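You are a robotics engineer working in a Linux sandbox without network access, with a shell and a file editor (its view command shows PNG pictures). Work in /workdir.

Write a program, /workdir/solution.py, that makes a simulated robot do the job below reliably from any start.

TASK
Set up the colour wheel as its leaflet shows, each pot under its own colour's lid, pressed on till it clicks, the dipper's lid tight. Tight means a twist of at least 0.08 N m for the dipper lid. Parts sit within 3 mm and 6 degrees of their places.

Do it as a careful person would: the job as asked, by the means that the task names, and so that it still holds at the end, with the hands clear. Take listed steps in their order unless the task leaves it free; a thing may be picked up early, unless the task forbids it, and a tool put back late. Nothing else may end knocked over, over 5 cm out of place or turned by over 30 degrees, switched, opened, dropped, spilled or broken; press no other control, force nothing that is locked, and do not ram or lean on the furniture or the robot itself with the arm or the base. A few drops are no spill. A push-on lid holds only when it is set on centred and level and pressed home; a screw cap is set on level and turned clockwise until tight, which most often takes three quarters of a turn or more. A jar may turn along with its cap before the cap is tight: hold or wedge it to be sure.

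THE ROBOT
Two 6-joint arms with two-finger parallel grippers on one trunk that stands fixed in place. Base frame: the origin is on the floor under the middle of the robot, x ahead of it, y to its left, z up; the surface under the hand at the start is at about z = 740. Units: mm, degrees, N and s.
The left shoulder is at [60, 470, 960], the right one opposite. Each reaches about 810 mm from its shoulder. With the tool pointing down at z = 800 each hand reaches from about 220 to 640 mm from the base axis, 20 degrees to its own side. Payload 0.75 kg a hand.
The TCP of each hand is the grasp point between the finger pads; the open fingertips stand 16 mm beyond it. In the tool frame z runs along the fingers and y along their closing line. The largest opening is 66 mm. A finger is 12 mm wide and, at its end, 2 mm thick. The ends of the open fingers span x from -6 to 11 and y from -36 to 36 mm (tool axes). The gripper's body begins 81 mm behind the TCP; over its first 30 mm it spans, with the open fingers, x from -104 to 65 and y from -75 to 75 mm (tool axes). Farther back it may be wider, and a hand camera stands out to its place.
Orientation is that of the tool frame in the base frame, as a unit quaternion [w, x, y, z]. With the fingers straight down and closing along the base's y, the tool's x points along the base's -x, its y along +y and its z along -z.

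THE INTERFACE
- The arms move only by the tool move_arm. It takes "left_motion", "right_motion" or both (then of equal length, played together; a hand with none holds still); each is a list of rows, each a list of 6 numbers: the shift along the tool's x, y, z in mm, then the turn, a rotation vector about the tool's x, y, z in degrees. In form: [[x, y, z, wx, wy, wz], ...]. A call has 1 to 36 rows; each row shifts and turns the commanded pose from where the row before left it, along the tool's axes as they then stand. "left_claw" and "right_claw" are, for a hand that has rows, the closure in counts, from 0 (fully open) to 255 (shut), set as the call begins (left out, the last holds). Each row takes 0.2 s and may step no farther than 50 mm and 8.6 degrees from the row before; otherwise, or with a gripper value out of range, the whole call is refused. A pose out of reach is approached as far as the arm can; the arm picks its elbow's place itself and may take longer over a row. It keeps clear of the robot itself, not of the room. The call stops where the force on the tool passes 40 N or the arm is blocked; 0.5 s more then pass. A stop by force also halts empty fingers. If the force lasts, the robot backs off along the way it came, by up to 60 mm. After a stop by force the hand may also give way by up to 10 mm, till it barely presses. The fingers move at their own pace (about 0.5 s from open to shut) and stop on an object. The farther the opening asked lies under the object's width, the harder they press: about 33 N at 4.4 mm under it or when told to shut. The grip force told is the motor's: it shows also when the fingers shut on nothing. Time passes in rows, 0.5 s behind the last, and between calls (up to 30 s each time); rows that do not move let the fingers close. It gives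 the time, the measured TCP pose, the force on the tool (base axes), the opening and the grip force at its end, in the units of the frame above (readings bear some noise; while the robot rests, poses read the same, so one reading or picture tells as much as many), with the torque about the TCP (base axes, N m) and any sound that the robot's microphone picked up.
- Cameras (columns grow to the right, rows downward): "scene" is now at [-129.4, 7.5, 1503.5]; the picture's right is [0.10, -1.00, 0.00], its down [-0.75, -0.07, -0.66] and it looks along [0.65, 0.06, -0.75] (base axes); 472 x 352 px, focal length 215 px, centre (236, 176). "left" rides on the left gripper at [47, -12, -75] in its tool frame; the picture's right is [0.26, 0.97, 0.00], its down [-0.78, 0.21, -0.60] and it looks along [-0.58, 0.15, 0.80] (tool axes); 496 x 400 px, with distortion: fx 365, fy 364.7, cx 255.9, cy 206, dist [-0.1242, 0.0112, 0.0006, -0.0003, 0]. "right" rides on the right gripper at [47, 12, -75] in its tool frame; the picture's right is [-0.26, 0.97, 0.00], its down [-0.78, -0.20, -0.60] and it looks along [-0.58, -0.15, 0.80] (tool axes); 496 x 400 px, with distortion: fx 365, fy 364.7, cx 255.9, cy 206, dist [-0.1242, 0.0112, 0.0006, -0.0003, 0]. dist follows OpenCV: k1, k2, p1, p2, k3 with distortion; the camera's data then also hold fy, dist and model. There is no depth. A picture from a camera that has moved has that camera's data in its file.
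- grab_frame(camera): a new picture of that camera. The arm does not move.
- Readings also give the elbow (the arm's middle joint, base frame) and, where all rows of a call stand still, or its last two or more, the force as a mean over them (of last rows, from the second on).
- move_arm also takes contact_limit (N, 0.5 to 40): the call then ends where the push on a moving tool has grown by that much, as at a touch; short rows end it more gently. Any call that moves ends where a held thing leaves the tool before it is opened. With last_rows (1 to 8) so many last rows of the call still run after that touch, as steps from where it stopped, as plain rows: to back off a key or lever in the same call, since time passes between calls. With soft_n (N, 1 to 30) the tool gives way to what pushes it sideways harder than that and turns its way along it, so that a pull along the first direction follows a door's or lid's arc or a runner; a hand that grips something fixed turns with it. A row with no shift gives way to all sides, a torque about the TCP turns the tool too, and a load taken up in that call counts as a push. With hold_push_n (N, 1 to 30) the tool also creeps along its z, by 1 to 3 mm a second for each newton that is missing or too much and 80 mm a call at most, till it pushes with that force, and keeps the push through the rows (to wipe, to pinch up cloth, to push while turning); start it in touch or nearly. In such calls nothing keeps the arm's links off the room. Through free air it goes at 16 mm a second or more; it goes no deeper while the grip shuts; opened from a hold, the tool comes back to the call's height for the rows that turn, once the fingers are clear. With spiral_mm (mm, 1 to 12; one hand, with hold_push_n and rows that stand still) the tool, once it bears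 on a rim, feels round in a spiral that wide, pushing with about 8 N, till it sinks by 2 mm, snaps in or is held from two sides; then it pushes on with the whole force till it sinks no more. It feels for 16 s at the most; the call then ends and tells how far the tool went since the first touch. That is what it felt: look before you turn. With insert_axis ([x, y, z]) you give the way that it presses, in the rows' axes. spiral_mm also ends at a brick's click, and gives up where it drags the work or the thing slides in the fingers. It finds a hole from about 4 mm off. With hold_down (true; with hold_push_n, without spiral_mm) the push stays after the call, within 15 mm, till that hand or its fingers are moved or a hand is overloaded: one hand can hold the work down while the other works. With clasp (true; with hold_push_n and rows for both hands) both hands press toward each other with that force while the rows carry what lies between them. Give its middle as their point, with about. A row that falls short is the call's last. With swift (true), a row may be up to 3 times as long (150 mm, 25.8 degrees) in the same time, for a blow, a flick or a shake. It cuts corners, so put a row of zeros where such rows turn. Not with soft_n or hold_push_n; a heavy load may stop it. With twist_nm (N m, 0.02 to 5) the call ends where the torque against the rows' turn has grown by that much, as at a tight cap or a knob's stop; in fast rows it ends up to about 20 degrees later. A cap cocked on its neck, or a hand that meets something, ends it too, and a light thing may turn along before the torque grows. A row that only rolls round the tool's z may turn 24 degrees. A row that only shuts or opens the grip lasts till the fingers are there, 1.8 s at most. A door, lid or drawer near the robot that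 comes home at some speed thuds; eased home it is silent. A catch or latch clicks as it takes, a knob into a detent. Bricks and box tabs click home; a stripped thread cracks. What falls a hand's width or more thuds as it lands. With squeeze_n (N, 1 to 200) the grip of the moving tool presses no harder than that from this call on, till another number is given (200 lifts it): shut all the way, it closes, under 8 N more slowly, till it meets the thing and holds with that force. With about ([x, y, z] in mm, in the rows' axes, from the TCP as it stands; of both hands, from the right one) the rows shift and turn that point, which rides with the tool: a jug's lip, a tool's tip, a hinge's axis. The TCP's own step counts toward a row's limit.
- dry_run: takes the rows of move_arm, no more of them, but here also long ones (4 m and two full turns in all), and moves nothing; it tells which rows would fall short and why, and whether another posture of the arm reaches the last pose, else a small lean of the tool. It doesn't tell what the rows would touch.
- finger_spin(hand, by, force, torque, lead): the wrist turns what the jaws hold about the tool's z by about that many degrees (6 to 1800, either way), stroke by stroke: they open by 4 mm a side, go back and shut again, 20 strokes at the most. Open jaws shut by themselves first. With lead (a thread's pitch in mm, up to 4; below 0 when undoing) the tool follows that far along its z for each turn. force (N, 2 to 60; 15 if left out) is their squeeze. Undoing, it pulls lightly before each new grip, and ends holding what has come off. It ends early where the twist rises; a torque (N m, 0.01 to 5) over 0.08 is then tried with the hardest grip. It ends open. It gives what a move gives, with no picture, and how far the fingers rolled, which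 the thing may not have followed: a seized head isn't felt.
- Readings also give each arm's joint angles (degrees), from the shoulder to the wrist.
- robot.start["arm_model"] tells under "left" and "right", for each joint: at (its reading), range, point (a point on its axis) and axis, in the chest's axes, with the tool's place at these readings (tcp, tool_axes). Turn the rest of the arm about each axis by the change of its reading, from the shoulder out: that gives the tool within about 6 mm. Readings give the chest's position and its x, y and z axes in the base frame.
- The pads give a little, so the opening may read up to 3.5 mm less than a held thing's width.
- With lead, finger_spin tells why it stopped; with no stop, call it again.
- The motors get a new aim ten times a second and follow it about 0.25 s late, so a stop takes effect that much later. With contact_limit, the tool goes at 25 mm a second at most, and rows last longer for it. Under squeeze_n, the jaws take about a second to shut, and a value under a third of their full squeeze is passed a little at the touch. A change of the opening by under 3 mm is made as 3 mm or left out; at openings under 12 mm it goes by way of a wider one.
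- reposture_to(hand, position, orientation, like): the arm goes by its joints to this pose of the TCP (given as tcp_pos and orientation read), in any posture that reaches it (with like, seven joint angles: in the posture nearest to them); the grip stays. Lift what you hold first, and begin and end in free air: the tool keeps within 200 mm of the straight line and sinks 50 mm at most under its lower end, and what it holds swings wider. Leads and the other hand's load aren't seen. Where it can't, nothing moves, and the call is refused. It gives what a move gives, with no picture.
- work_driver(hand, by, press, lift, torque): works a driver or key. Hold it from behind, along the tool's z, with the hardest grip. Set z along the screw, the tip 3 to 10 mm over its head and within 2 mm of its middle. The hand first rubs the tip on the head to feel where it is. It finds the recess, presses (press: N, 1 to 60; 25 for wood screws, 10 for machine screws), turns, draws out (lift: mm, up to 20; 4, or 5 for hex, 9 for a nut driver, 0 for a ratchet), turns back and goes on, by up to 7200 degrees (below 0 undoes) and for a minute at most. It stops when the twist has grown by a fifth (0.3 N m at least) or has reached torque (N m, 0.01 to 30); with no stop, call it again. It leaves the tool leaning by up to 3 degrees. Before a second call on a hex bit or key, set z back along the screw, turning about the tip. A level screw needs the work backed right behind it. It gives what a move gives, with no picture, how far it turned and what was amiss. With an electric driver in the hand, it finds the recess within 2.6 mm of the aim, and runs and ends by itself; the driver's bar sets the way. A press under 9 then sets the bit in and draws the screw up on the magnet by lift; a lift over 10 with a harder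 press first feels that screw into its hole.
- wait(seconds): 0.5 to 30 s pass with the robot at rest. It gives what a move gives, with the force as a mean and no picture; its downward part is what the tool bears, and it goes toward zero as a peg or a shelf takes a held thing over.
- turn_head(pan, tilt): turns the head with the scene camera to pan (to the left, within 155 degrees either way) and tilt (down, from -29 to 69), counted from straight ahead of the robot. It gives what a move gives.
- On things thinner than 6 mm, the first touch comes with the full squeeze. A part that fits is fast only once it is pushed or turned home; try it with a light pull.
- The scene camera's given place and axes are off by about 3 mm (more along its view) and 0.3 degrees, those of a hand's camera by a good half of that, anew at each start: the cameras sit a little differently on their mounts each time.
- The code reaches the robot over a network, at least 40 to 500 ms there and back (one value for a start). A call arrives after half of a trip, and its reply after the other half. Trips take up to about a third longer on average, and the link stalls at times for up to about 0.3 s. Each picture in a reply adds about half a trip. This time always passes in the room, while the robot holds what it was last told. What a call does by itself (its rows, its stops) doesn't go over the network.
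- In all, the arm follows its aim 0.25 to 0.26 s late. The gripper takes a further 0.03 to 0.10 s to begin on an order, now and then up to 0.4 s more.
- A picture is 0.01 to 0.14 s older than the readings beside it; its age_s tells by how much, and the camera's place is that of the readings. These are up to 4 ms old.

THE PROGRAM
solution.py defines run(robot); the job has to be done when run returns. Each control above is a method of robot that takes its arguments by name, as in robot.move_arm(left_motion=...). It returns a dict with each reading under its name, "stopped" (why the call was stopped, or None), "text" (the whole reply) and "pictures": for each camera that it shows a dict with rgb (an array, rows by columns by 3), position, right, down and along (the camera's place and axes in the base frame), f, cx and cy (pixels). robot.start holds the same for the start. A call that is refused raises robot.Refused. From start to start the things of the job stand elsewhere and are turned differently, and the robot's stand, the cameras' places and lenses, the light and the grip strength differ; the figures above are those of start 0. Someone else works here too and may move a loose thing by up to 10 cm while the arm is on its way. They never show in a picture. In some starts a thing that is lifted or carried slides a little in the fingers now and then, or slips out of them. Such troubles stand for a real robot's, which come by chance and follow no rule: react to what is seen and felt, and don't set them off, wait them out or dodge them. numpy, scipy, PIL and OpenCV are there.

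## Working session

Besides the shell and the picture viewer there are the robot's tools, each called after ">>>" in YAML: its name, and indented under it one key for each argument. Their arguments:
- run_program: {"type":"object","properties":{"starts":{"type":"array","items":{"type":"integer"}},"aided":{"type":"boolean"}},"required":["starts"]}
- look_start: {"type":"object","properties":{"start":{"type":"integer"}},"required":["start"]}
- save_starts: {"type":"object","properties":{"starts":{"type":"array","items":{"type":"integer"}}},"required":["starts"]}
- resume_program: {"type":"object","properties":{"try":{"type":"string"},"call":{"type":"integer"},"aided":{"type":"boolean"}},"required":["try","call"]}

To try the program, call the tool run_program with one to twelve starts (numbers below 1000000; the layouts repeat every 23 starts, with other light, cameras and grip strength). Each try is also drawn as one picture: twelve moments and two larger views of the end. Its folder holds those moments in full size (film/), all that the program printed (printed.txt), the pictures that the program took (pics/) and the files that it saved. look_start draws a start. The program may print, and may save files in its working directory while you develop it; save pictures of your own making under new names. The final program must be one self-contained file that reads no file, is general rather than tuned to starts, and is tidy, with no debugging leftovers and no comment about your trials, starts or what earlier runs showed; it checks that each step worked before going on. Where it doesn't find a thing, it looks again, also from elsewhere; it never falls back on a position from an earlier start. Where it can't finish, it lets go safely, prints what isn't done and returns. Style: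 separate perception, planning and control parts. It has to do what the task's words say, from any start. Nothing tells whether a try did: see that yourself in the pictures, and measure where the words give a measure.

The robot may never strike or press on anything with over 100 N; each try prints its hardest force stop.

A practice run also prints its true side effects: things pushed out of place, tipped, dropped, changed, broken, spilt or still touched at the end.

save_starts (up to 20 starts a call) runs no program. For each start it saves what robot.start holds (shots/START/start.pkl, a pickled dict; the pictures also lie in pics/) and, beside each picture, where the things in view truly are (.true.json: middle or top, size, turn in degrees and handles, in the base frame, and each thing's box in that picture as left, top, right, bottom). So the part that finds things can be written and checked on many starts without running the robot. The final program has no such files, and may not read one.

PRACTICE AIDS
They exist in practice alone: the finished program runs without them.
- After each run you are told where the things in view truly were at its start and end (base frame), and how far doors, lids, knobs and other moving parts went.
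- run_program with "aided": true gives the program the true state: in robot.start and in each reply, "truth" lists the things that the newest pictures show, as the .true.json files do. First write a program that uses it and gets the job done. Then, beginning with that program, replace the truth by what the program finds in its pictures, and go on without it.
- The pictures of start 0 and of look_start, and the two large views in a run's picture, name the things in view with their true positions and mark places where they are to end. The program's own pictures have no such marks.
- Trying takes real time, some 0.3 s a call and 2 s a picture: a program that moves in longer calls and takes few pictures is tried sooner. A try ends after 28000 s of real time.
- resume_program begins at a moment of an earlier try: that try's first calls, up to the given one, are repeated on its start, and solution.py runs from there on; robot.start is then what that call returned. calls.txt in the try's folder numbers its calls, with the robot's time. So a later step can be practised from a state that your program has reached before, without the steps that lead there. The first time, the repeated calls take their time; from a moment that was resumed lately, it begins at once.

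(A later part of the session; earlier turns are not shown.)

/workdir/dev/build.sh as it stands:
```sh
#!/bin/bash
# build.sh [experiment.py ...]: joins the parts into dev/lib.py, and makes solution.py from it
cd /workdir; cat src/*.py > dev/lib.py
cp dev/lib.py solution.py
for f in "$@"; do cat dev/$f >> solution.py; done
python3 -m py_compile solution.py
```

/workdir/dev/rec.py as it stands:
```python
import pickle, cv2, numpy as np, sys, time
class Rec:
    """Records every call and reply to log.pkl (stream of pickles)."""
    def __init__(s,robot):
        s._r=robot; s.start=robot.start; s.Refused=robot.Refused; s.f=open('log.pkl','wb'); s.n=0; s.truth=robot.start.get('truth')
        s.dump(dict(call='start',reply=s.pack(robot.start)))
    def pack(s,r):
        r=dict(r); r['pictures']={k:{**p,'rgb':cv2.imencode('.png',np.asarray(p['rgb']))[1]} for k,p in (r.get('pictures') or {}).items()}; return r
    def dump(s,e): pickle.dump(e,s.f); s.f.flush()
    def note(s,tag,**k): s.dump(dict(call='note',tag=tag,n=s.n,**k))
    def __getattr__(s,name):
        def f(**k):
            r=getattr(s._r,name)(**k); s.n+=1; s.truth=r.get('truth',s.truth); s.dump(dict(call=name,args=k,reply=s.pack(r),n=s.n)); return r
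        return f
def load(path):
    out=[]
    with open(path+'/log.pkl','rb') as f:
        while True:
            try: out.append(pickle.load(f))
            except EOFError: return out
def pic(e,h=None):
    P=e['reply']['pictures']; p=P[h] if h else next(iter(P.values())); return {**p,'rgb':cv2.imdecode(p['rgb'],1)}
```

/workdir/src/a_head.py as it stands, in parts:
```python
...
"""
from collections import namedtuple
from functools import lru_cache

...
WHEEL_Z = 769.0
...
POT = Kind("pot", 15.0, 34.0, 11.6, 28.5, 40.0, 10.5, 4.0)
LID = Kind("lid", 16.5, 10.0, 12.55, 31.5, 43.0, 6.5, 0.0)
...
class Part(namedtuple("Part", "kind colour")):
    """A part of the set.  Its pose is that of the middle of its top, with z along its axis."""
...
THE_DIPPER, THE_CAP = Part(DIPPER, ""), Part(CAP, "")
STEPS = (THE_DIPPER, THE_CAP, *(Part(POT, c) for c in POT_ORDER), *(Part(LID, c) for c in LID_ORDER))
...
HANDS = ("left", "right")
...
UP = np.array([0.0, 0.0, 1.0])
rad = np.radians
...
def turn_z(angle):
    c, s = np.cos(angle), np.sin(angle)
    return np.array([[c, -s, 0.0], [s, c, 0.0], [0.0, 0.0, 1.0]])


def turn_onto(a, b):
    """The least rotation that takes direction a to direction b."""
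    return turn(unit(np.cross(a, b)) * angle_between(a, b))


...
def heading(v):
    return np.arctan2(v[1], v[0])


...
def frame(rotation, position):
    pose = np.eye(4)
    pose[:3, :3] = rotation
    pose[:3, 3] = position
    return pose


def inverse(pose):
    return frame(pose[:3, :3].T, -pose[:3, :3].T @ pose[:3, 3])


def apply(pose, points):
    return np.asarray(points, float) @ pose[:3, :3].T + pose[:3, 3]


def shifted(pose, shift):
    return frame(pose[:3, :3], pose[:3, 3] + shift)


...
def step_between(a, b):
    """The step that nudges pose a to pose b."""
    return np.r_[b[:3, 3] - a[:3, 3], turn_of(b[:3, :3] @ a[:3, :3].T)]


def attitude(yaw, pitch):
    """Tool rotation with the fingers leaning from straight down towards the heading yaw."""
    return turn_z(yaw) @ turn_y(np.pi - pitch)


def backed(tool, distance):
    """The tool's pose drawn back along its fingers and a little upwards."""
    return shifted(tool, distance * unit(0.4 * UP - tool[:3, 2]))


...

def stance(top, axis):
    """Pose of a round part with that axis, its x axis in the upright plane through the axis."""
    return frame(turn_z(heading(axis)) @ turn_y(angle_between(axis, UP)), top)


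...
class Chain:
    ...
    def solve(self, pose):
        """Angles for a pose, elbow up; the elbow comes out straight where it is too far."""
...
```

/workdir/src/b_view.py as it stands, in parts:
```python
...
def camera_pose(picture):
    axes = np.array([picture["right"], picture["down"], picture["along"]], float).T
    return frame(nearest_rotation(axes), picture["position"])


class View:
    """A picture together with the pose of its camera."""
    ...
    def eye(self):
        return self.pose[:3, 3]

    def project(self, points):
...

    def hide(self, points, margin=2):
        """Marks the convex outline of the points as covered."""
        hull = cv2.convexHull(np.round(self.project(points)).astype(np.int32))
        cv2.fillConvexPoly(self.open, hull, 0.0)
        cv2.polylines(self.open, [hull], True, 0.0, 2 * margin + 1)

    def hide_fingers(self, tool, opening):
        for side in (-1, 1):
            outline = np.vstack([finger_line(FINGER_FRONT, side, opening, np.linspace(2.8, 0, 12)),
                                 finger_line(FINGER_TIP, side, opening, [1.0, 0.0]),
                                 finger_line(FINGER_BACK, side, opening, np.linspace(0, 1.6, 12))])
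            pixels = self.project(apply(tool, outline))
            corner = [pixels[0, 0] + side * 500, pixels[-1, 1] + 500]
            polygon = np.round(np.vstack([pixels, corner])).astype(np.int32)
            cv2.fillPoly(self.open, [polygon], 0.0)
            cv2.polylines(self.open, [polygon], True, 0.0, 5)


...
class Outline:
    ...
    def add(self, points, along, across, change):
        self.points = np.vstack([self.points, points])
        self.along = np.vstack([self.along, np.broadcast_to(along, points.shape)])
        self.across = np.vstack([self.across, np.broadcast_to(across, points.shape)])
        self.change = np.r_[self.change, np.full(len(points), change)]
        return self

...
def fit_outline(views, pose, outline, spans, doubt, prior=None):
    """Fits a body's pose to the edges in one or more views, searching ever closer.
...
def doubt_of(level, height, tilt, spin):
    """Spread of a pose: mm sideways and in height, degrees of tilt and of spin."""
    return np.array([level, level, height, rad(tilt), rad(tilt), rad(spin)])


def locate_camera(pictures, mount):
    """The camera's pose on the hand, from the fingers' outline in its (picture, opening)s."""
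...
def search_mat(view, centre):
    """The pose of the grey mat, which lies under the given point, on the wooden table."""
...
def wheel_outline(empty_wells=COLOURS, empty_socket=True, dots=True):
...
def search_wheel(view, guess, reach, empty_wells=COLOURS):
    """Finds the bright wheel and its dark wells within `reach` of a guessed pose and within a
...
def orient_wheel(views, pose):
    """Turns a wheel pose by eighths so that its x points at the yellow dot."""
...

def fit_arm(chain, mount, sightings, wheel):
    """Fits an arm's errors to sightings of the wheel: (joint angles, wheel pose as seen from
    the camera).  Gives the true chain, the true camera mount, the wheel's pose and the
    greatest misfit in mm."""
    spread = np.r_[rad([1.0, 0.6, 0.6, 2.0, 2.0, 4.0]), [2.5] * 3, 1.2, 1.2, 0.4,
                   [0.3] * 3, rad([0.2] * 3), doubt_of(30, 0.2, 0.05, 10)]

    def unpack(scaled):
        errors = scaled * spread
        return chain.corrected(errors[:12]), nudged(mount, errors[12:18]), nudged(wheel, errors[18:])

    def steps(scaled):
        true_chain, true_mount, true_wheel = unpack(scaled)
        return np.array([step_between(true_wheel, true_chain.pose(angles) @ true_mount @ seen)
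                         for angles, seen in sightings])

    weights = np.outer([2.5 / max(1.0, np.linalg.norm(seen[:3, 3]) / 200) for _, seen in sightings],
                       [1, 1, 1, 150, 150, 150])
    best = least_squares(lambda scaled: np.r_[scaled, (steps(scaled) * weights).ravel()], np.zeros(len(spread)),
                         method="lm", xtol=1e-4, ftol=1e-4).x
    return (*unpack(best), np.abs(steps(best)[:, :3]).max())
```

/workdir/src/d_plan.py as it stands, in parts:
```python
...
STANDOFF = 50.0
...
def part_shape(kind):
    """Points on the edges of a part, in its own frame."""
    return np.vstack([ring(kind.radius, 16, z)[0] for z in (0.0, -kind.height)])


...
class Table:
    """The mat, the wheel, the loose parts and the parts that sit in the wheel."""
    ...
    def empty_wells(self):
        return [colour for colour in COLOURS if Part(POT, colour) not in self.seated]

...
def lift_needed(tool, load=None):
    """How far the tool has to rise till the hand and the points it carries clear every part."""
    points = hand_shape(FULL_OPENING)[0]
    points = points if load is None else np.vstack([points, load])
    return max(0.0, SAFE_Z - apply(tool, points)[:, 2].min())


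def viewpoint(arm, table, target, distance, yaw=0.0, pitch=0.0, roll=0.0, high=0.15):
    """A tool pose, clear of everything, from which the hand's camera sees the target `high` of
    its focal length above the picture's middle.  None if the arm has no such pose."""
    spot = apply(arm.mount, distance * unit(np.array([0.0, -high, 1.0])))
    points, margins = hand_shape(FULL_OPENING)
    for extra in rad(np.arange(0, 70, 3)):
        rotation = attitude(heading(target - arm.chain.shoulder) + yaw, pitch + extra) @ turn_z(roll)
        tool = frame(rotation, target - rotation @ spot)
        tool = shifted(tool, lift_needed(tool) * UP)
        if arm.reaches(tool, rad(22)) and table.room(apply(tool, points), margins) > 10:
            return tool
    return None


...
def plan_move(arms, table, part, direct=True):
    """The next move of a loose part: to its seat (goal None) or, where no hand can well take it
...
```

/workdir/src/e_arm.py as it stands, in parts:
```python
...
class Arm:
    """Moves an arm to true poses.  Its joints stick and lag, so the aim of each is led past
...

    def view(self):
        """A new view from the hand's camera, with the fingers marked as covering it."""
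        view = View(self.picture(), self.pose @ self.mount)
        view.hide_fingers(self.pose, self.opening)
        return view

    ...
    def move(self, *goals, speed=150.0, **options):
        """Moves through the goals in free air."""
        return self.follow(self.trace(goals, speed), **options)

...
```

```bash
cd /workdir && python3 - <<'EOF'
s=open('src/d_plan.py').read()
s=s.replace('''def viewpoint(arm''','''def crossing(arm, goal, load=None):
    """Poses that lead from above the tool to above the goal, clear of all parts.  The tool goes
    straight; its attitude follows the joints, which keeps the wrist from stretching out."""
    def raised(tool):
        return shifted(tool, lift_needed(tool, load) * UP)

    start, goal = raised(arm.pose), raised(goal)
    first, last = arm.chain.solve(start), arm.chain.solve(goal)
    way = goal[:3, 3] - start[:3, 3]
    count = int(max(np.linalg.norm(way) / 150, np.abs(last - first)[3:].max() / 0.5)) + 1
    return [raised(frame(arm.chain.pose(first + share * (last - first))[:3, :3], start[:3, 3] + share * way))
            for share in np.linspace(0, 1, count + 1)]


def parking(arm):
    return frame(attitude(0.0, 0.0), arm.chain.shoulder + [230.0, 0.0, -10.0])


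def viewpoint(arm''')
s=s.replace('''    for extra in rad(np.arange(0, 70, 3)):''','''    for extra in rad(np.arange(0, 75, 3)):''')
open('src/d_plan.py','w').write(s)
EOF
cat > src/f_job.py <<'EOF'


# ======================================================================================
# The job: finding its bearings
# ======================================================================================

# Views of the wheel for calibration: distance, and the tool's yaw, pitch and roll in degrees.
CALIBRATION_VIEWS = ((300, 0, -10, 0), (240, 35, 5, 0), (330, 30, 0, 35), (220, 0, 12, -30), (250, -35, 5, 0),
                     (330, -30, 0, -35), (210, 0, 12, 30), (250, 0, 22, 0), (185, 0, 5, 0))
HEAD_POSES = ((0, 50), (0, 38), (25, 50), (-25, 50), (0, 62))


class Stuck(Exception):
    """The job can't go on."""


class Scout:
    """Moves the hands' cameras over the table and keeps the table's model up to date."""

    def __init__(self, robot):
        self.robot = robot
        self.arms = [Arm(robot, hand) for hand in HANDS]
        self.out = set(self.arms)
        self.table = None

    def travel(self, arm, goal, load=None):
        """Takes the tool up, across and down to the goal.  False if the arm was stopped."""
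        for other in self.out - {arm}:
            self.park(other)
        self.out.add(arm)
        return self._cross(arm, goal, load)

    def park(self, arm):
        self._cross(arm, parking(arm))
        self.out.discard(arm)

    def _cross(self, arm, goal, load=None):
        up, *across = crossing(arm, goal, load)
        return ((up[2, 3] < arm.pose[2, 3] + 3 or arm.move(up, speed=110.0))
                and arm.move(*across, speed=220.0 if load is None else 170.0)
                and (across[-1][2, 3] < goal[2, 3] + 1 or arm.move(goal, speed=110.0)))

    def find_table(self):
        """Finds the wheel and the mat with the head's camera."""
        for arm in self.arms:
            self.park(arm)
        for pan, tilt in HEAD_POSES:
            self.robot.turn_head(pan=pan, tilt=tilt)
            picture = self.robot.grab_frame(camera="scene")["pictures"]["scene"]
            view = View(picture, camera_pose(picture))
            wheel, contrast = search_wheel(view, frame(np.eye(3), [520.0, 0.0, WHEEL_Z]), 330)
            if contrast > 0.45:
                self.table = Table(search_mat(view, wheel[:3, 3]), wheel)
                return
        raise Stuck("the colour wheel was not found")

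    def calibrate(self, arm):
        """Fits the arm's errors to views of the wheel, starting afresh if the wheel is moved."""
        table, sightings, mount = self.table, [], None
        for distance, *turns in CALIBRATION_VIEWS * 4:
            goal = viewpoint(arm, table, table.wheel[:3, 3], distance, *rad(turns))
            if goal is None or not self.travel(arm, goal):
                continue
            picture = arm.picture()
            if mount is None:
                start = self.robot.start
                mount = arm.mount = locate_camera([(start["pictures"][arm.hand], start[arm.hand + "_gripper_width"]),
                                                   (picture, arm.opening)], arm.mount)
            view = arm.view(picture)
            seen = sight_bare_wheel(view, table.wheel, oriented=bool(sightings))
            if seen is None:
                continue
            if np.linalg.norm(seen[:3, 3] - table.wheel[:3, 3]) > 35:
                sightings = []
            sightings.append((arm.angles, inverse(view.pose) @ seen))
            prior = levelled(seen, WHEEL_Z)
            chain, true_mount, wheel, misfit = fit_arm(arm.read_chain, mount, sightings, prior)
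            if misfit > 1.5:
                sightings, table.wheel = sightings[-1:], prior
                continue
            arm.chain, arm.mount, table.wheel = chain, true_mount, wheel
            if len(sightings) == len(CALIBRATION_VIEWS):
                return wheel
        raise Stuck(f"the {arm.hand} hand's camera gave no steady view of the wheel")

    def align_arms(self):
        """Calibrates both arms and turns them about their shoulders till they agree on the wheel."""
        wheels = {arm: self.calibrate(arm) for arm in self.arms}
        for arm in self.arms * 3:
            before, wheels[arm] = wheels[arm], self.find_wheel(arm)
            if np.linalg.norm(before[:3, 3] - wheels[arm][:3, 3]) < 3:
                break
        left, right = self.arms
        levers = [arm.side * np.cross(UP, wheels[arm][:3, 3] - arm.chain.shoulder)[:2] for arm in self.arms]
        turns = np.linalg.solve(np.transpose(levers), (wheels[right] - wheels[left])[:2, 3])
        for arm, angle in zip(self.arms, turns):
            arm.chain.zeros[0] += angle
        pivot = frame(turn_z(turns[0]), left.chain.shoulder) @ frame(np.eye(3), -left.chain.shoulder)
        self.table.wheel = pivot @ wheels[left]

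    def find_wheel(self, arm):
        """Looks for the wheel from above, and all round its last place if it isn't there."""
        table = self.table
        for offset in ((0, 0), (0, 90), (0, -90), (90, 0), (-90, 0)):
            goal = viewpoint(arm, table, table.wheel[:3, 3] + [*offset, 0], 300, pitch=rad(-15), high=0.1)
            if goal is not None and self.travel(arm, goal):
                view = arm.view()
                guess, _ = search_wheel(view, table.wheel, 140, table.empty_wells())
                if self.update_wheel(view, guess, (10, 6, 3, 2)):
                    return table.wheel
        raise Stuck("the colour wheel was lost")

    def update_wheel(self, view, guess, spans=(6, 3, 2)):
        """Fits the wheel near a guess, leaving out what parts cover.  False if it isn't there."""
        table = self.table
        view = view.without([apply(guess @ seat, part_shape(part.kind)) for part, seat in table.seated.items()]
                            + [apply(pose, part_shape(part.kind)) for part, pose in table.loose.items()])
        outline = wheel_outline(table.empty_wells(), THE_DIPPER not in table.seated)
        fit = fit_outline([view], guess, outline, spans, doubt_of(6, 1.0, 0.3, 4), levelled(guess, WHEEL_Z))
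        if fit.matched < 35 or fit.share < 0.55:
            return False
        table.wheel = fit.pose
        return True
EOF
python3 - <<'EOF'
s=open('/workdir/src/b_view.py').read()
s=s.replace('''def fit_arm(chain''','''def sight_bare_wheel(view, guess, oriented):
    """The empty wheel's pose as a camera sees it whose own pose is far from sure; None if it
    isn't there.  Unless the guess is `oriented`, its turn is found from the dots."""
    doubt = doubt_of(10, 10, 5, 5)
    pose, contrast = search_wheel(view, guess, 140)
    if contrast < 0.3:
        return None
    pose = fit_outline([view], pose, wheel_outline(empty_socket=False, dots=False), (14, 10, 6, 4), doubt).pose
    fit = fit_outline([view], pose if oriented else orient_wheel([view], pose), wheel_outline(), (8, 5, 3, 2), doubt)
    return fit.pose if fit.matched > 120 and fit.share > 0.55 else None


def fit_arm(chain''')
old=s[s.index('    def hide(self'):s.index('    def hide_fingers')]
new='''    def without(self, bodies):
        """This view with the convex outlines of some sets of points marked as covered."""
        other = copy.copy(self)
        other.open = self.open.copy()
        for points in bodies:
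            if ((points - self.eye) @ self.pose[:3, 2]).min() > 20:
                hull = cv2.convexHull(np.round(self.project(points)).astype(np.int32))
                cv2.fillConvexPoly(other.open, hull, 0.0)
                cv2.polylines(other.open, [hull], True, 0.0, 3)
        return other

'''
s=s.replace(old,new)
open('/workdir/src/b_view.py','w').write(s)
s=open('/workdir/src/a_head.py').read()
s=s.replace('from collections import namedtuple\n','import copy\nfrom collections import namedtuple\n')
s=s.replace('''def stance(top''','''def levelled(pose, z):
    """The pose set upright, at that height."""
    return frame(turn_onto(pose[:3, 2], UP) @ pose[:3, :3], np.r_[pose[:2, 3], z])


def stance(top''')
open('/workdir/src/a_head.py','w').write(s)
s=open('/workdir/src/e_arm.py').read()
s=s.replace('''    def view(self):
        """A new view from the hand's camera, with the fingers marked as covering it."""
        view = View(self.picture(), self.pose @ self.mount)''','''    def view(self, picture=None):
        """A new view from the hand's camera, with the fingers marked as covering it."""
        view = View(picture or self.picture(), self.pose @ self.mount)''')
open('/workdir/src/e_arm.py','w').write(s)
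EOF
cat > dev/hook.py <<'EOF'


import sys, time, pickle
sys.path.insert(0, '/workdir/dev')
from rec import Rec
np.set_printoptions(precision=2, suppress=True, linewidth=200)
TAG = ['']
_view = Arm.view
def _logged_view(self, picture=None):
    v = _view(self, picture)
    self.robot.note(TAG[0] or sys._getframe(1).f_code.co_name, hand=self.hand, camera=v.pose, tool=self.pose, opening=self.opening)
    return v
Arm.view = _logged_view

def part_named(name):
    if name == 'water dipper': return THE_DIPPER
    if name == 'dipper lid': return THE_CAP
    w = name.split()
    if name.endswith('paint pot'): return Part(POT, w[0])
    if name.endswith('pot lid'): return Part(LID, w[0])

def true_pose(e):
    p = part_named(e['name']); t = rad(e['tilt']); ax = np.array([-np.sin(t), 0, np.cos(t)])
    c = np.array(e['centre'], float)
    if t < 0.05: return frame(turn_z(rad(e['yaw'])), [c[0], c[1], e['foot_top_z'][0] + p.kind.height])
    return stance(c + ax * p.kind.height / 2, ax)
EOF
cat > dev/x_data.py <<'EOF'

def run(robot):
    robot = Rec(robot)
    t0 = time.process_time()
    sc = Scout(robot)
    sc.find_table()
    sc.align_arms()
    tb = sc.table
    truth = [e for e in robot.truth if 'disc' in e['name']][0]
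    print('n', robot.n, 'wheel err', tb.wheel[:2, 3] - truth['centre'][:2], np.degrees(heading(tb.wheel[:3, 0])).round(1), *[np.degrees(a.chain.zeros).round(1) for a in sc.arms], 'cpu %.0f' % (time.process_time() - t0))
    robot.note('table', mat=tb.mat, wheel=tb.wheel)
    def gather():
        for e in robot.truth:
            if part_named(e['name']): tb.loose[part_named(e['name'])] = true_pose(e)
    TAG[0] = 'survey'
    for i, y in enumerate((340, 170, 0, -170, -340)):
        for x in (-220, -70, 80)[::1 if i % 2 == 0 else -1]:
            p = apply(tb.mat, [x, y, 8])
            a = sc.arms[int(p[1] < 0)]
            g = viewpoint(a, tb, p, 290, 0, rad(-21), high=0.2)
            if g is None: print('no view', p); continue
            sc.travel(a, g); a.view(); gather()
    print('missing', [str(p) for p in STEPS if p not in tb.loose])
    for p in sorted(tb.loose, key=lambda p: -tb.loose[p][1, 3]):
        pose = tb.loose[p]
        m = plan_move(sc.arms, tb, p)
        if m.arm is None: print('no plan', str(p)); continue
        TAG[0] = 'close ' + str(p)
        g = backed(pose @ m.grasp, STANDOFF)
        ok = sc.travel(m.arm, g); m.arm.view(); gather()
        err = step_between(m.arm.pose, g)
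        if not ok or np.abs(err[:3]).max() > 5: print(str(p), ok, err[:3], np.degrees(err[3:]), np.degrees(m.arm.angles), m.arm.reply['stopped'])
    for a in sc.arms: sc.park(a)
    print('t', a.reply['t'])
EOF
dev/build.sh hook.py x_data.py
```

```text
(no output)
```

>>> run_program:
  starts: [100,101,103,105,112,113,114,92,99,109]
  aided: true

```text
start 100: the program ran to its end; ended at 260 s after 145 calls; force stops 0; side effects: none; picture: runs/015_start100/film.png
truly, at the start (base frame, mm): colour wheel disc middle [510.0, -90.0, 760.0], turned -90.0 degrees; yellow paint pot middle [507.0, 279.0, 769.0], turned -69.0 degrees; orange paint pot middle [565.0, 101.0, 769.0], turned 111.0 degrees; red paint pot middle [460.0, 150.0, 769.0], turned 178.0 degrees; pink paint pot middle [619.0, 66.0, 769.0], turned 127.0 degrees; purple paint pot middle [368.0, 56.0, 755.0], turned -89.0 degrees; blue paint pot middle [380.0, 131.0, 757.0], turned -145.0 degrees; teal paint pot middle [368.0, 229.0, 757.0], turned -4.0 degrees; green paint pot middle [488.0, 80.0, 769.0], turned 160.0 degrees; water dipper middle [610.0, 186.0, 777.0], turned 36.0 degrees; yellow pot lid middle [321.0, -366.0, 745.0], turned 23.0 degrees; orange pot lid middle [384.0, -440.0, 752.0], turned 14.0 degrees; red pot lid middle [587.0, -257.0, 757.0], turned -14.0 degrees; pink pot lid middle [497.0, -299.0, 757.0], turned -5.0 degrees; purple pot lid middle [643.0, -233.0, 757.0], turned 126.0 degrees; blue pot lid middle [397.0, -263.0, 757.0], turned -10.0 degrees
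truly, at the end (base frame, mm): colour wheel disc middle [510.0, -90.0, 760.0], turned -90.0 degrees; yellow paint pot middle [507.0, 279.0, 769.0], turned -69.0 degrees; orange paint pot middle [565.0, 101.0, 769.0], turned 111.0 degrees; red paint pot middle [460.0, 150.0, 769.0], turned 178.0 degrees; pink paint pot middle [619.0, 66.0, 769.0], turned 127.0 degrees; purple paint pot middle [368.0, 56.0, 755.0], turned -89.0 degrees; blue paint pot middle [380.0, 131.0, 757.0], turned -145.0 degrees; teal paint pot middle [368.0, 229.0, 757.0], turned -4.0 degrees; green paint pot middle [488.0, 80.0, 769.0], turned 160.0 degrees; water dipper middle [610.0, 186.0, 777.0], turned 36.0 degrees; yellow pot lid middle [321.0, -366.0, 745.0], turned 23.0 degrees; orange pot lid middle [384.0, -440.0, 752.0], turned 14.0 degrees; pink pot lid middle [497.0, -299.0, 757.0], turned -5.0 degrees; blue pot lid middle [397.0, -263.0, 757.0], turned -10.0 degrees; teal pot lid middle [312.0, -184.0, 745.0], turned 122.0 degrees; green pot lid middle [501.0, -240.0, 757.0], turned -90.0 degrees
n 44 wheel err [ 1.07 -3.63] -0.0 [ 0.3 -0.2 -0.2 -2.  -0.5 -2.6] [-0.5 -0.2 -0.2  0.2  1.1  0.2] cpu 6
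missing ['dipper lid']
t 259.4

start 101: the program ran to its end; ended at 233 s after 140 calls; force stops 0; side effects: none; picture: runs/015_start101/film.png
truly, at the start (base frame, mm): colour wheel disc middle [520.0, -36.0, 760.0], turned -89.0 degrees; yellow paint pot middle [353.0, 124.0, 755.0], turned 87.0 degrees; orange paint pot middle [660.0, 31.0, 769.0], turned 68.0 degrees; red paint pot middle [491.0, 176.0, 769.0], turned -89.0 degrees; pink paint pot middle [625.0, 149.0, 769.0], turned 175.0 degrees; purple paint pot middle [343.0, 169.0, 757.0], turned 14.0 degrees; blue paint pot middle [348.0, 238.0, 755.0], turned 88.0 degrees; teal paint pot middle [421.0, 173.0, 769.0], turned 89.0 degrees; green paint pot middle [365.0, 330.0, 755.0], turned -92.0 degrees; water dipper middle [538.0, 299.0, 777.0], turned -2.0 degrees; yellow pot lid middle [489.0, -369.0, 757.0], turned -58.0 degrees; orange pot lid middle [315.0, -297.0, 745.0], turned 74.0 degrees; red pot lid middle [628.0, -251.0, 757.0], turned 160.0 degrees; pink pot lid middle [338.0, -113.0, 745.0], turned -61.0 degrees; purple pot lid middle [562.0, -196.0, 757.0], turned 138.0 degrees; blue pot lid middle [429.0, -234.0, 757.0], turned 83.0 degrees
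truly, at the end (base frame, mm): colour wheel disc middle [520.0, -36.0, 760.0], turned -89.0 degrees; yellow paint pot middle [353.0, 124.0, 755.0], turned 87.0 degrees; orange paint pot middle [660.0, 31.0, 769.0], turned 68.0 degrees; red paint pot middle [491.0, 176.0, 769.0], turned -89.0 degrees; pink paint pot middle [625.0, 149.0, 769.0], turned 175.0 degrees; purple paint pot middle [343.0, 169.0, 757.0], turned 14.0 degrees; blue paint pot middle [348.0, 238.0, 755.0], turned 88.0 degrees; teal paint pot middle [421.0, 173.0, 769.0], turned 89.0 degrees; green paint pot middle [365.0, 330.0, 755.0], turned -92.0 degrees; water dipper middle [538.0, 299.0, 777.0], turned -2.0 degrees; yellow pot lid middle [489.0, -369.0, 757.0], turned -58.0 degrees; orange pot lid middle [315.0, -297.0, 745.0], turned 74.0 degrees; pink pot lid middle [338.0, -113.0, 745.0], turned -61.0 degrees; blue pot lid middle [429.0, -234.0, 757.0], turned 83.0 degrees; teal pot lid middle [277.0, -102.0, 745.0], turned 119.0 degrees; green pot lid middle [442.0, -179.0, 757.0], turned 65.0 degrees
n 44 wheel err [-0.2   0.53] 0.9 [ 0.3 -0.3  0.2 -0.5  0.2  0.5] [ 0.7 -0.1 -0.1 -1.6 -0.2 -0.4] cpu 6
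missing ['dipper lid']
no plan yellow pot
t 232.7

start 103: the program ran to its end; ended at 223 s after 146 calls; force stops 0; side effects: none; picture: runs/015_start103/film.png
truly, at the start (base frame, mm): colour wheel disc middle [510.0, -40.0, 760.0], turned -90.0 degrees; yellow paint pot middle [430.0, 212.0, 769.0], turned -128.0 degrees; orange paint pot middle [653.0, -22.0, 769.0], turned -75.0 degrees; red paint pot middle [344.0, 249.0, 757.0], turned 178.0 degrees; pink paint pot middle [630.0, 95.0, 769.0], turned -126.0 degrees; purple paint pot middle [367.0, 130.0, 755.0], turned 90.0 degrees; blue paint pot middle [421.0, 274.0, 769.0], turned 4.0 degrees; teal paint pot middle [367.0, -150.0, 757.0], turned 37.0 degrees; green paint pot middle [460.0, 342.0, 769.0], turned 162.0 degrees; water dipper middle [633.0, 292.0, 777.0], turned -105.0 degrees; yellow pot lid middle [342.0, -361.0, 745.0], turned -26.0 degrees; orange pot lid middle [457.0, -406.0, 757.0], turned -20.0 degrees; red pot lid middle [664.0, -212.0, 757.0], turned -57.0 degrees; pink pot lid middle [433.0, -190.0, 757.0], turned -90.0 degrees; purple pot lid middle [592.0, -219.0, 757.0], turned -144.0 degrees; blue pot lid middle [433.0, -256.0, 757.0], turned -90.0 degrees
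truly, at the end (base frame, mm): colour wheel disc middle [510.0, -40.0, 760.0], turned -90.0 degrees; yellow paint pot middle [430.0, 212.0, 769.0], turned -128.0 degrees; orange paint pot middle [653.0, -22.0, 769.0], turned -75.0 degrees; red paint pot middle [344.0, 249.0, 757.0], turned 178.0 degrees; pink paint pot middle [630.0, 95.0, 769.0], turned -126.0 degrees; purple paint pot middle [367.0, 130.0, 755.0], turned 90.0 degrees; blue paint pot middle [421.0, 274.0, 769.0], turned 4.0 degrees; teal paint pot middle [367.0, -150.0, 757.0], turned 37.0 degrees; green paint pot middle [460.0, 342.0, 769.0], turned 162.0 degrees; water dipper middle [633.0, 292.0, 777.0], turned -105.0 degrees; yellow pot lid middle [342.0, -361.0, 745.0], turned -26.0 degrees; orange pot lid middle [457.0, -406.0, 757.0], turned -20.0 degrees; pink pot lid middle [433.0, -190.0, 757.0], turned -90.0 degrees; blue pot lid middle [433.0, -256.0, 757.0], turned -90.0 degrees; teal pot lid middle [501.0, -256.0, 757.0], turned -90.0 degrees; green pot lid middle [501.0, -190.0, 757.0], turned -90.0 degrees
n 44 wheel err [12.74  5.67] 1.7 [ 1.8 -0.2 -0.5 -3.  -0.2 -2.8] [-2.3  0.1 -1.2  6.4 -1.3  3.8] cpu 6
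missing ['dipper lid']
t 223.2

start 105: the program ran to its end; ended at 206 s after 139 calls; force stops 0; side effects: none; picture: runs/015_start105/film.png
truly, at the start (base frame, mm): colour wheel disc middle [510.0, -40.0, 760.0], turned -90.0 degrees; yellow paint pot middle [445.0, 110.0, 769.0], turned -67.0 degrees; orange paint pot middle [654.0, 154.0, 769.0], turned -171.0 degrees; red paint pot middle [347.0, 115.0, 755.0], turned -91.0 degrees; pink paint pot middle [645.0, 91.0, 769.0], turned 51.0 degrees; purple paint pot middle [377.0, 163.0, 757.0], turned 70.0 degrees; blue paint pot middle [334.0, 379.0, 755.0], turned 102.0 degrees; teal paint pot middle [435.0, 279.0, 769.0], turned 75.0 degrees; green paint pot middle [453.0, 224.0, 769.0], turned -92.0 degrees; water dipper middle [538.0, 318.0, 777.0], turned -163.0 degrees; yellow pot lid middle [346.0, -403.0, 745.0], turned 119.0 degrees; orange pot lid middle [484.0, -418.0, 757.0], turned 156.0 degrees; red pot lid middle [633.0, -234.0, 757.0], turned -118.0 degrees; pink pot lid middle [327.0, -149.0, 745.0], turned 117.0 degrees; purple pot lid middle [563.0, -253.0, 757.0], turned -112.0 degrees; blue pot lid middle [349.0, -240.0, 745.0], turned -147.0 degrees
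truly, at the end (base frame, mm): colour wheel disc middle [510.0, -40.0, 760.0], turned -90.0 degrees; yellow paint pot middle [445.0, 110.0, 769.0], turned -67.0 degrees; orange paint pot middle [654.0, 154.0, 769.0], turned -171.0 degrees; red paint pot middle [347.0, 115.0, 755.0], turned -91.0 degrees; pink paint pot middle [645.0, 91.0, 769.0], turned 51.0 degrees; purple paint pot middle [377.0, 163.0, 757.0], turned 70.0 degrees; blue paint pot middle [334.0, 379.0, 755.0], turned 102.0 degrees; teal paint pot middle [435.0, 279.0, 769.0], turned 75.0 degrees; green paint pot middle [453.0, 224.0, 769.0], turned -92.0 degrees; water dipper middle [538.0, 318.0, 777.0], turned -163.0 degrees; yellow pot lid middle [346.0, -403.0, 745.0], turned 119.0 degrees; orange pot lid middle [484.0, -418.0, 757.0], turned 156.0 degrees; red pot lid middle [633.0, -234.0, 757.0], turned -118.0 degrees; pink pot lid middle [327.0, -149.0, 745.0], turned 117.0 degrees; purple pot lid middle [563.0, -253.0, 757.0], turned -112.0 degrees; blue pot lid middle [349.0, -240.0, 745.0], turned -147.0 degrees
n 44 wheel err [ 9.8 -4. ] -0.1 [ 0.3  0.  -0.4 -1.5 -2.8  0.5] [-0.6  0.3 -1.   0.5 -0.9  1.3] cpu 6
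missing ['dipper lid', 'green lid', 'teal lid']
t 206.1

start 112: the program ran to its end; ended at 264 s after 148 calls; force stops 0; side effects: none; picture: runs/015_start112/film.png
truly, at the start (base frame, mm): colour wheel disc middle [510.0, -140.0, 760.0], turned -90.0 degrees; yellow paint pot middle [488.0, 9.0, 769.0], turned 6.0 degrees; orange paint pot middle [662.0, -29.0, 769.0], turned -25.0 degrees; red paint pot middle [488.0, 88.0, 769.0], turned 122.0 degrees; pink paint pot middle [645.0, -108.0, 769.0], turned 112.0 degrees; purple paint pot middle [406.0, 56.0, 769.0], turned -179.0 degrees; blue paint pot middle [431.0, 155.0, 769.0], turned 88.0 degrees; teal paint pot middle [374.0, 112.0, 757.0], turned 43.0 degrees; green paint pot middle [352.0, 219.0, 755.0], turned -92.0 degrees; water dipper middle [558.0, 200.0, 777.0], turned -179.0 degrees; yellow pot lid middle [463.0, -415.0, 757.0], turned -109.0 degrees; orange pot lid middle [334.0, -450.0, 745.0], turned -133.0 degrees; red pot lid middle [655.0, -300.0, 757.0], turned 158.0 degrees; pink pot lid middle [274.0, -206.0, 745.0], turned -125.0 degrees; purple pot lid middle [573.0, -320.0, 757.0], turned -133.0 degrees; blue pot lid middle [433.0, -356.0, 757.0], turned -90.0 degrees
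truly, at the end (base frame, mm): colour wheel disc middle [510.0, -140.0, 760.0], turned -90.0 degrees; yellow paint pot middle [488.0, 9.0, 769.0], turned 6.0 degrees; orange paint pot middle [662.0, -29.0, 769.0], turned -25.0 degrees; red paint pot middle [488.0, 88.0, 769.0], turned 122.0 degrees; pink paint pot middle [645.0, -108.0, 769.0], turned 112.0 degrees; purple paint pot middle [406.0, 56.0, 769.0], turned -179.0 degrees; blue paint pot middle [431.0, 155.0, 769.0], turned 88.0 degrees; teal paint pot middle [374.0, 112.0, 757.0], turned 43.0 degrees; green paint pot middle [352.0, 219.0, 755.0], turned -92.0 degrees; water dipper middle [558.0, 200.0, 777.0], turned -179.0 degrees; yellow pot lid middle [463.0, -415.0, 757.0], turned -109.0 degrees; orange pot lid middle [334.0, -450.0, 745.0], turned -133.0 degrees; red pot lid middle [655.0, -300.0, 757.0], turned 158.0 degrees; pink pot lid middle [274.0, -206.0, 745.0], turned -125.0 degrees; purple pot lid middle [573.0, -320.0, 757.0], turned -133.0 degrees; blue pot lid middle [433.0, -356.0, 757.0], turned -90.0 degrees
n 48 wheel err [ 3.96 -2.9 ] -0.2 [-0.3 -0.2 -0.4 -0.2 -1.2 -0.5] [ 0.5  0.1 -0.4 -2.6  0.2 -2.5] cpu 6
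missing ['dipper lid']
t 263.7

start 113: the program ran to its end; ended at 204 s after 136 calls; force stops 0; side effects: none; picture: runs/015_start113/film.png
truly, at the start (base frame, mm): colour wheel disc middle [517.0, 40.0, 760.0], turned -91.0 degrees; yellow paint pot middle [471.0, 227.0, 769.0], turned -148.0 degrees; orange paint pot middle [669.0, 68.0, 769.0], turned 70.0 degrees; red paint pot middle [409.0, 274.0, 769.0], turned 81.0 degrees; pink paint pot middle [661.0, 185.0, 769.0], turned -146.0 degrees; purple paint pot middle [359.0, 351.0, 755.0], turned 90.0 degrees; blue paint pot middle [460.0, 378.0, 769.0], turned -95.0 degrees; teal paint pot middle [335.0, 297.0, 757.0], turned 26.0 degrees; green paint pot middle [443.0, 323.0, 769.0], turned -91.0 degrees; water dipper middle [546.0, 395.0, 777.0], turned -58.0 degrees; yellow pot lid middle [393.0, -220.0, 753.0], turned -81.0 degrees; orange pot lid middle [479.0, -315.0, 757.0], turned -130.0 degrees; red pot lid middle [608.0, -164.0, 757.0], turned -11.0 degrees; pink pot lid middle [274.0, -48.0, 745.0], turned -121.0 degrees; purple pot lid middle [666.0, -95.0, 757.0], turned 84.0 degrees; blue pot lid middle [364.0, -21.0, 745.0], turned -19.0 degrees
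truly, at the end (base frame, mm): colour wheel disc middle [517.0, 40.0, 760.0], turned -91.0 degrees; yellow paint pot middle [471.0, 227.0, 769.0], turned -148.0 degrees; orange paint pot middle [669.0, 68.0, 769.0], turned 70.0 degrees; red paint pot middle [409.0, 274.0, 769.0], turned 81.0 degrees; pink paint pot middle [661.0, 185.0, 769.0], turned -146.0 degrees; purple paint pot middle [359.0, 351.0, 755.0], turned 90.0 degrees; blue paint pot middle [460.0, 378.0, 769.0], turned -95.0 degrees; teal paint pot middle [335.0, 297.0, 757.0], turned 26.0 degrees; green paint pot middle [443.0, 323.0, 769.0], turned -91.0 degrees; water dipper middle [546.0, 395.0, 777.0], turned -58.0 degrees; yellow pot lid middle [393.0, -220.0, 753.0], turned -81.0 degrees; orange pot lid middle [479.0, -315.0, 757.0], turned -130.0 degrees; red pot lid middle [608.0, -164.0, 757.0], turned -11.0 degrees; pink pot lid middle [274.0, -48.0, 745.0], turned -121.0 degrees; purple pot lid middle [666.0, -95.0, 757.0], turned 84.0 degrees; blue pot lid middle [364.0, -21.0, 745.0], turned -19.0 degrees
n 44 wheel err [7.11 2.93] 0.2 [ 1.1 -0.2 -0.5 -2.  -0.1  0. ] [-1.6  0.2 -1.1  4.6 -0.3  0.7] cpu 6
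missing ['dipper lid', 'green lid', 'teal lid']
t 203.8

start 114: the program ran to its end; ended at 234 s after 146 calls; force stops 0; side effects: none; picture: runs/015_start114/film.png
truly, at the start (base frame, mm): colour wheel disc middle [510.0, -140.0, 760.0], turned -90.0 degrees; yellow paint pot middle [377.0, 160.0, 757.0], turned 22.0 degrees; orange paint pot middle [553.0, 50.0, 769.0], turned -178.0 degrees; red paint pot middle [361.0, 63.0, 757.0], turned -29.0 degrees; pink paint pot middle [655.0, -100.0, 769.0], turned 123.0 degrees; purple paint pot middle [436.0, 168.0, 769.0], turned -179.0 degrees; blue paint pot middle [365.0, 228.0, 755.0], turned 88.0 degrees; teal paint pot middle [453.0, 19.0, 769.0], turned 58.0 degrees; green paint pot middle [454.0, 224.0, 769.0], turned -56.0 degrees; water dipper middle [640.0, 101.0, 777.0], turned 156.0 degrees; yellow pot lid middle [351.0, -362.0, 745.0], turned -122.0 degrees; orange pot lid middle [460.0, -404.0, 757.0], turned 152.0 degrees; red pot lid middle [632.0, -290.0, 757.0], turned -142.0 degrees; pink pot lid middle [386.0, -291.0, 752.0], turned -121.0 degrees; purple pot lid middle [590.0, -351.0, 757.0], turned -45.0 degrees; blue pot lid middle [510.0, -326.0, 757.0], turned -171.0 degrees
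truly, at the end (base frame, mm): colour wheel disc middle [510.0, -140.0, 760.0], turned -90.0 degrees; yellow paint pot middle [282.0, 168.0, 757.0], turned 9.0 degrees; orange paint pot middle [553.0, 50.0, 769.0], turned -178.0 degrees; red paint pot middle [361.0, 63.0, 757.0], turned -29.0 degrees; pink paint pot middle [655.0, -100.0, 769.0], turned 123.0 degrees; purple paint pot middle [436.0, 168.0, 769.0], turned -179.0 degrees; blue paint pot middle [365.0, 228.0, 755.0], turned 88.0 degrees; teal paint pot middle [453.0, 19.0, 769.0], turned 58.0 degrees; green paint pot middle [454.0, 224.0, 769.0], turned -56.0 degrees; water dipper middle [640.0, 101.0, 777.0], turned 156.0 degrees; yellow pot lid middle [351.0, -362.0, 745.0], turned -122.0 degrees; orange pot lid middle [460.0, -404.0, 757.0], turned 152.0 degrees; pink pot lid middle [386.0, -291.0, 752.0], turned -121.0 degrees; purple pot lid middle [590.0, -351.0, 757.0], turned -45.0 degrees; blue pot lid middle [510.0, -326.0, 757.0], turned -171.0 degrees; teal pot lid middle [354.0, -211.0, 745.0], turned 25.0 degrees
n 44 wheel err [2.99 6.19] 0.3 [-0.2 -0.   0.4  2.6  0.3 -2. ] [ 1.2  0.  -0.6 -1.4 -1.4 -2.4] cpu 6
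missing ['dipper lid']
t 234.3

start 92: the program ran to its end; ended at 255 s after 142 calls; force stops 0; side effects: none; picture: runs/015_start92/film.png
truly, at the start (base frame, mm): colour wheel disc middle [510.0, 60.0, 760.0], turned -90.0 degrees; yellow paint pot middle [450.0, 260.0, 769.0], turned -123.0 degrees; orange paint pot middle [628.0, 281.0, 769.0], turned -147.0 degrees; red paint pot middle [454.0, 404.0, 769.0], turned -104.0 degrees; pink paint pot middle [653.0, 107.0, 769.0], turned -71.0 degrees; purple paint pot middle [399.0, 198.0, 769.0], turned -167.0 degrees; blue paint pot middle [400.0, 396.0, 769.0], turned 170.0 degrees; teal paint pot middle [438.0, 317.0, 769.0], turned 11.0 degrees; green paint pot middle [344.0, 302.0, 757.0], turned 43.0 degrees; water dipper middle [639.0, 360.0, 777.0], turned 64.0 degrees; yellow pot lid middle [326.0, -266.0, 745.0], turned -18.0 degrees; orange pot lid middle [443.0, -296.0, 757.0], turned 68.0 degrees; red pot lid middle [645.0, -132.0, 757.0], turned -36.0 degrees; pink pot lid middle [388.0, -81.0, 753.0], turned 71.0 degrees; purple pot lid middle [542.0, -81.0, 757.0], turned 103.0 degrees; blue pot lid middle [433.0, -156.0, 757.0], turned -90.0 degrees
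truly, at the end (base frame, mm): colour wheel disc middle [510.0, 60.0, 760.0], turned -90.0 degrees; yellow paint pot middle [450.0, 260.0, 769.0], turned -123.0 degrees; orange paint pot middle [577.0, 312.0, 769.0], turned -149.0 degrees; red paint pot middle [454.0, 404.0, 769.0], turned -104.0 degrees; pink paint pot middle [653.0, 107.0, 769.0], turned -71.0 degrees; purple paint pot middle [399.0, 198.0, 769.0], turned -167.0 degrees; blue paint pot middle [400.0, 396.0, 769.0], turned 170.0 degrees; teal paint pot middle [438.0, 317.0, 769.0], turned 11.0 degrees; green paint pot middle [344.0, 302.0, 757.0], turned 43.0 degrees; water dipper middle [639.0, 360.0, 777.0], turned 64.0 degrees; yellow pot lid middle [326.0, -266.0, 745.0], turned -18.0 degrees; orange pot lid middle [443.0, -296.0, 757.0], turned 68.0 degrees; pink pot lid middle [388.0, -81.0, 753.0], turned 71.0 degrees; purple pot lid middle [542.0, -81.0, 757.0], turned 103.0 degrees; blue pot lid middle [433.0, -156.0, 757.0], turned -90.0 degrees; teal pot lid middle [363.0, -143.0, 745.0], turned 8.0 degrees
n 44 wheel err [-0.17 -0.26] 0.4 [ 0.1 -0.4  0.3 -0.2 -0.1  2. ] [-0.1 -0.2  0.1 -0.   0.4 -0. ] cpu 6
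missing ['dipper lid', 'green lid']
t 254.7

start 99: the program ran to its end; ended at 228 s after 135 calls; force stops 0; side effects: none; picture: runs/015_start99/film.png
truly, at the start (base frame, mm): colour wheel disc middle [515.0, -40.0, 760.0], turned -90.0 degrees; yellow paint pot middle [365.0, -121.0, 757.0], turned -105.0 degrees; orange paint pot middle [630.0, 179.0, 769.0], turned -162.0 degrees; red paint pot middle [418.0, 246.0, 769.0], turned -39.0 degrees; pink paint pot middle [623.0, 118.0, 769.0], turned -167.0 degrees; purple paint pot middle [459.0, 315.0, 769.0], turned -42.0 degrees; blue paint pot middle [452.0, 123.0, 769.0], turned -58.0 degrees; teal paint pot middle [348.0, 156.0, 757.0], turned 148.0 degrees; green paint pot middle [367.0, 304.0, 757.0], turned 40.0 degrees; water dipper middle [529.0, 307.0, 777.0], turned -84.0 degrees; yellow pot lid middle [354.0, -339.0, 745.0], turned -41.0 degrees; orange pot lid middle [502.0, -402.0, 757.0], turned -128.0 degrees; red pot lid middle [655.0, -246.0, 757.0], turned 89.0 degrees; pink pot lid middle [393.0, -202.0, 753.0], turned 143.0 degrees; purple pot lid middle [601.0, -200.0, 757.0], turned -93.0 degrees; blue pot lid middle [439.0, -256.0, 757.0], turned -90.0 degrees
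truly, at the end (base frame, mm): colour wheel disc middle [515.0, -40.0, 760.0], turned -90.0 degrees; yellow paint pot middle [365.0, -121.0, 757.0], turned -105.0 degrees; orange paint pot middle [630.0, 179.0, 769.0], turned -162.0 degrees; red paint pot middle [418.0, 246.0, 769.0], turned -39.0 degrees; pink paint pot middle [623.0, 118.0, 769.0], turned -167.0 degrees; purple paint pot middle [459.0, 315.0, 769.0], turned -42.0 degrees; blue paint pot middle [452.0, 123.0, 769.0], turned -58.0 degrees; teal paint pot middle [267.0, 198.0, 757.0], turned 152.0 degrees; green paint pot middle [367.0, 304.0, 757.0], turned 40.0 degrees; water dipper middle [529.0, 307.0, 777.0], turned -84.0 degrees; yellow pot lid middle [354.0, -339.0, 745.0], turned -41.0 degrees; orange pot lid middle [502.0, -402.0, 757.0], turned -128.0 degrees; red pot lid middle [655.0, -246.0, 757.0], turned 89.0 degrees; pink pot lid middle [393.0, -202.0, 753.0], turned 143.0 degrees; purple pot lid middle [601.0, -200.0, 757.0], turned -93.0 degrees; blue pot lid middle [439.0, -256.0, 757.0], turned -90.0 degrees
n 44 wheel err [ 5.  -2.9] -0.1 [ 0.   0.1 -0.2 -0.5 -1.4 -2.1] [-2.5 -0.1  0.   4.6  1.1  0.6] cpu 6
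missing ['dipper lid', 'green lid', 'teal lid']
t 227.6

start 109: the program ran to its end; ended at 199 s after 134 calls; force stops 0; side effects: none; picture: runs/015_start109/film.png
truly, at the start (base frame, mm): colour wheel disc middle [510.0, -40.0, 760.0], turned -90.0 degrees; yellow paint pot middle [475.0, 188.0, 769.0], turned -15.0 degrees; orange paint pot middle [592.0, 145.0, 769.0], turned 88.0 degrees; red paint pot middle [471.0, 313.0, 769.0], turned -103.0 degrees; pink paint pot middle [646.0, 127.0, 769.0], turned 58.0 degrees; purple paint pot middle [373.0, 160.0, 757.0], turned -139.0 degrees; blue paint pot middle [399.0, 290.0, 769.0], turned 161.0 degrees; teal paint pot middle [471.0, 92.0, 769.0], turned 168.0 degrees; green paint pot middle [398.0, 231.0, 769.0], turned 167.0 degrees; water dipper middle [609.0, 297.0, 777.0], turned -28.0 degrees; yellow pot lid middle [442.0, -262.0, 757.0], turned -64.0 degrees; orange pot lid middle [454.0, -344.0, 757.0], turned 68.0 degrees; red pot lid middle [667.0, -176.0, 757.0], turned -161.0 degrees; pink pot lid middle [433.0, -190.0, 757.0], turned -90.0 degrees; purple pot lid middle [664.0, -70.0, 757.0], turned 140.0 degrees; blue pot lid middle [352.0, -186.0, 745.0], turned -95.0 degrees
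truly, at the end (base frame, mm): colour wheel disc middle [510.0, -40.0, 760.0], turned -90.0 degrees; yellow paint pot middle [475.0, 188.0, 769.0], turned -15.0 degrees; orange paint pot middle [592.0, 145.0, 769.0], turned 88.0 degrees; red paint pot middle [471.0, 313.0, 769.0], turned -103.0 degrees; pink paint pot middle [646.0, 127.0, 769.0], turned 58.0 degrees; purple paint pot middle [373.0, 160.0, 757.0], turned -139.0 degrees; blue paint pot middle [399.0, 290.0, 769.0], turned 161.0 degrees; teal paint pot middle [471.0, 92.0, 769.0], turned 168.0 degrees; green paint pot middle [398.0, 231.0, 769.0], turned 167.0 degrees; water dipper middle [609.0, 297.0, 777.0], turned -28.0 degrees; yellow pot lid middle [442.0, -262.0, 757.0], turned -64.0 degrees; orange pot lid middle [454.0, -344.0, 757.0], turned 68.0 degrees; red pot lid middle [667.0, -176.0, 757.0], turned -161.0 degrees; pink pot lid middle [433.0, -190.0, 757.0], turned -90.0 degrees; purple pot lid middle [664.0, -70.0, 757.0], turned 140.0 degrees; blue pot lid middle [352.0, -186.0, 745.0], turned -95.0 degrees
n 44 wheel err [ 4.21 -0.91] 0.1 [-0.5 -0.1 -0.1  0.9 -1.1 -0.3] [-0.2 -0.  -0.1 -0.3 -0.5 -1.3] cpu 6
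missing ['dipper lid', 'green lid', 'teal lid']
t 199.3
```

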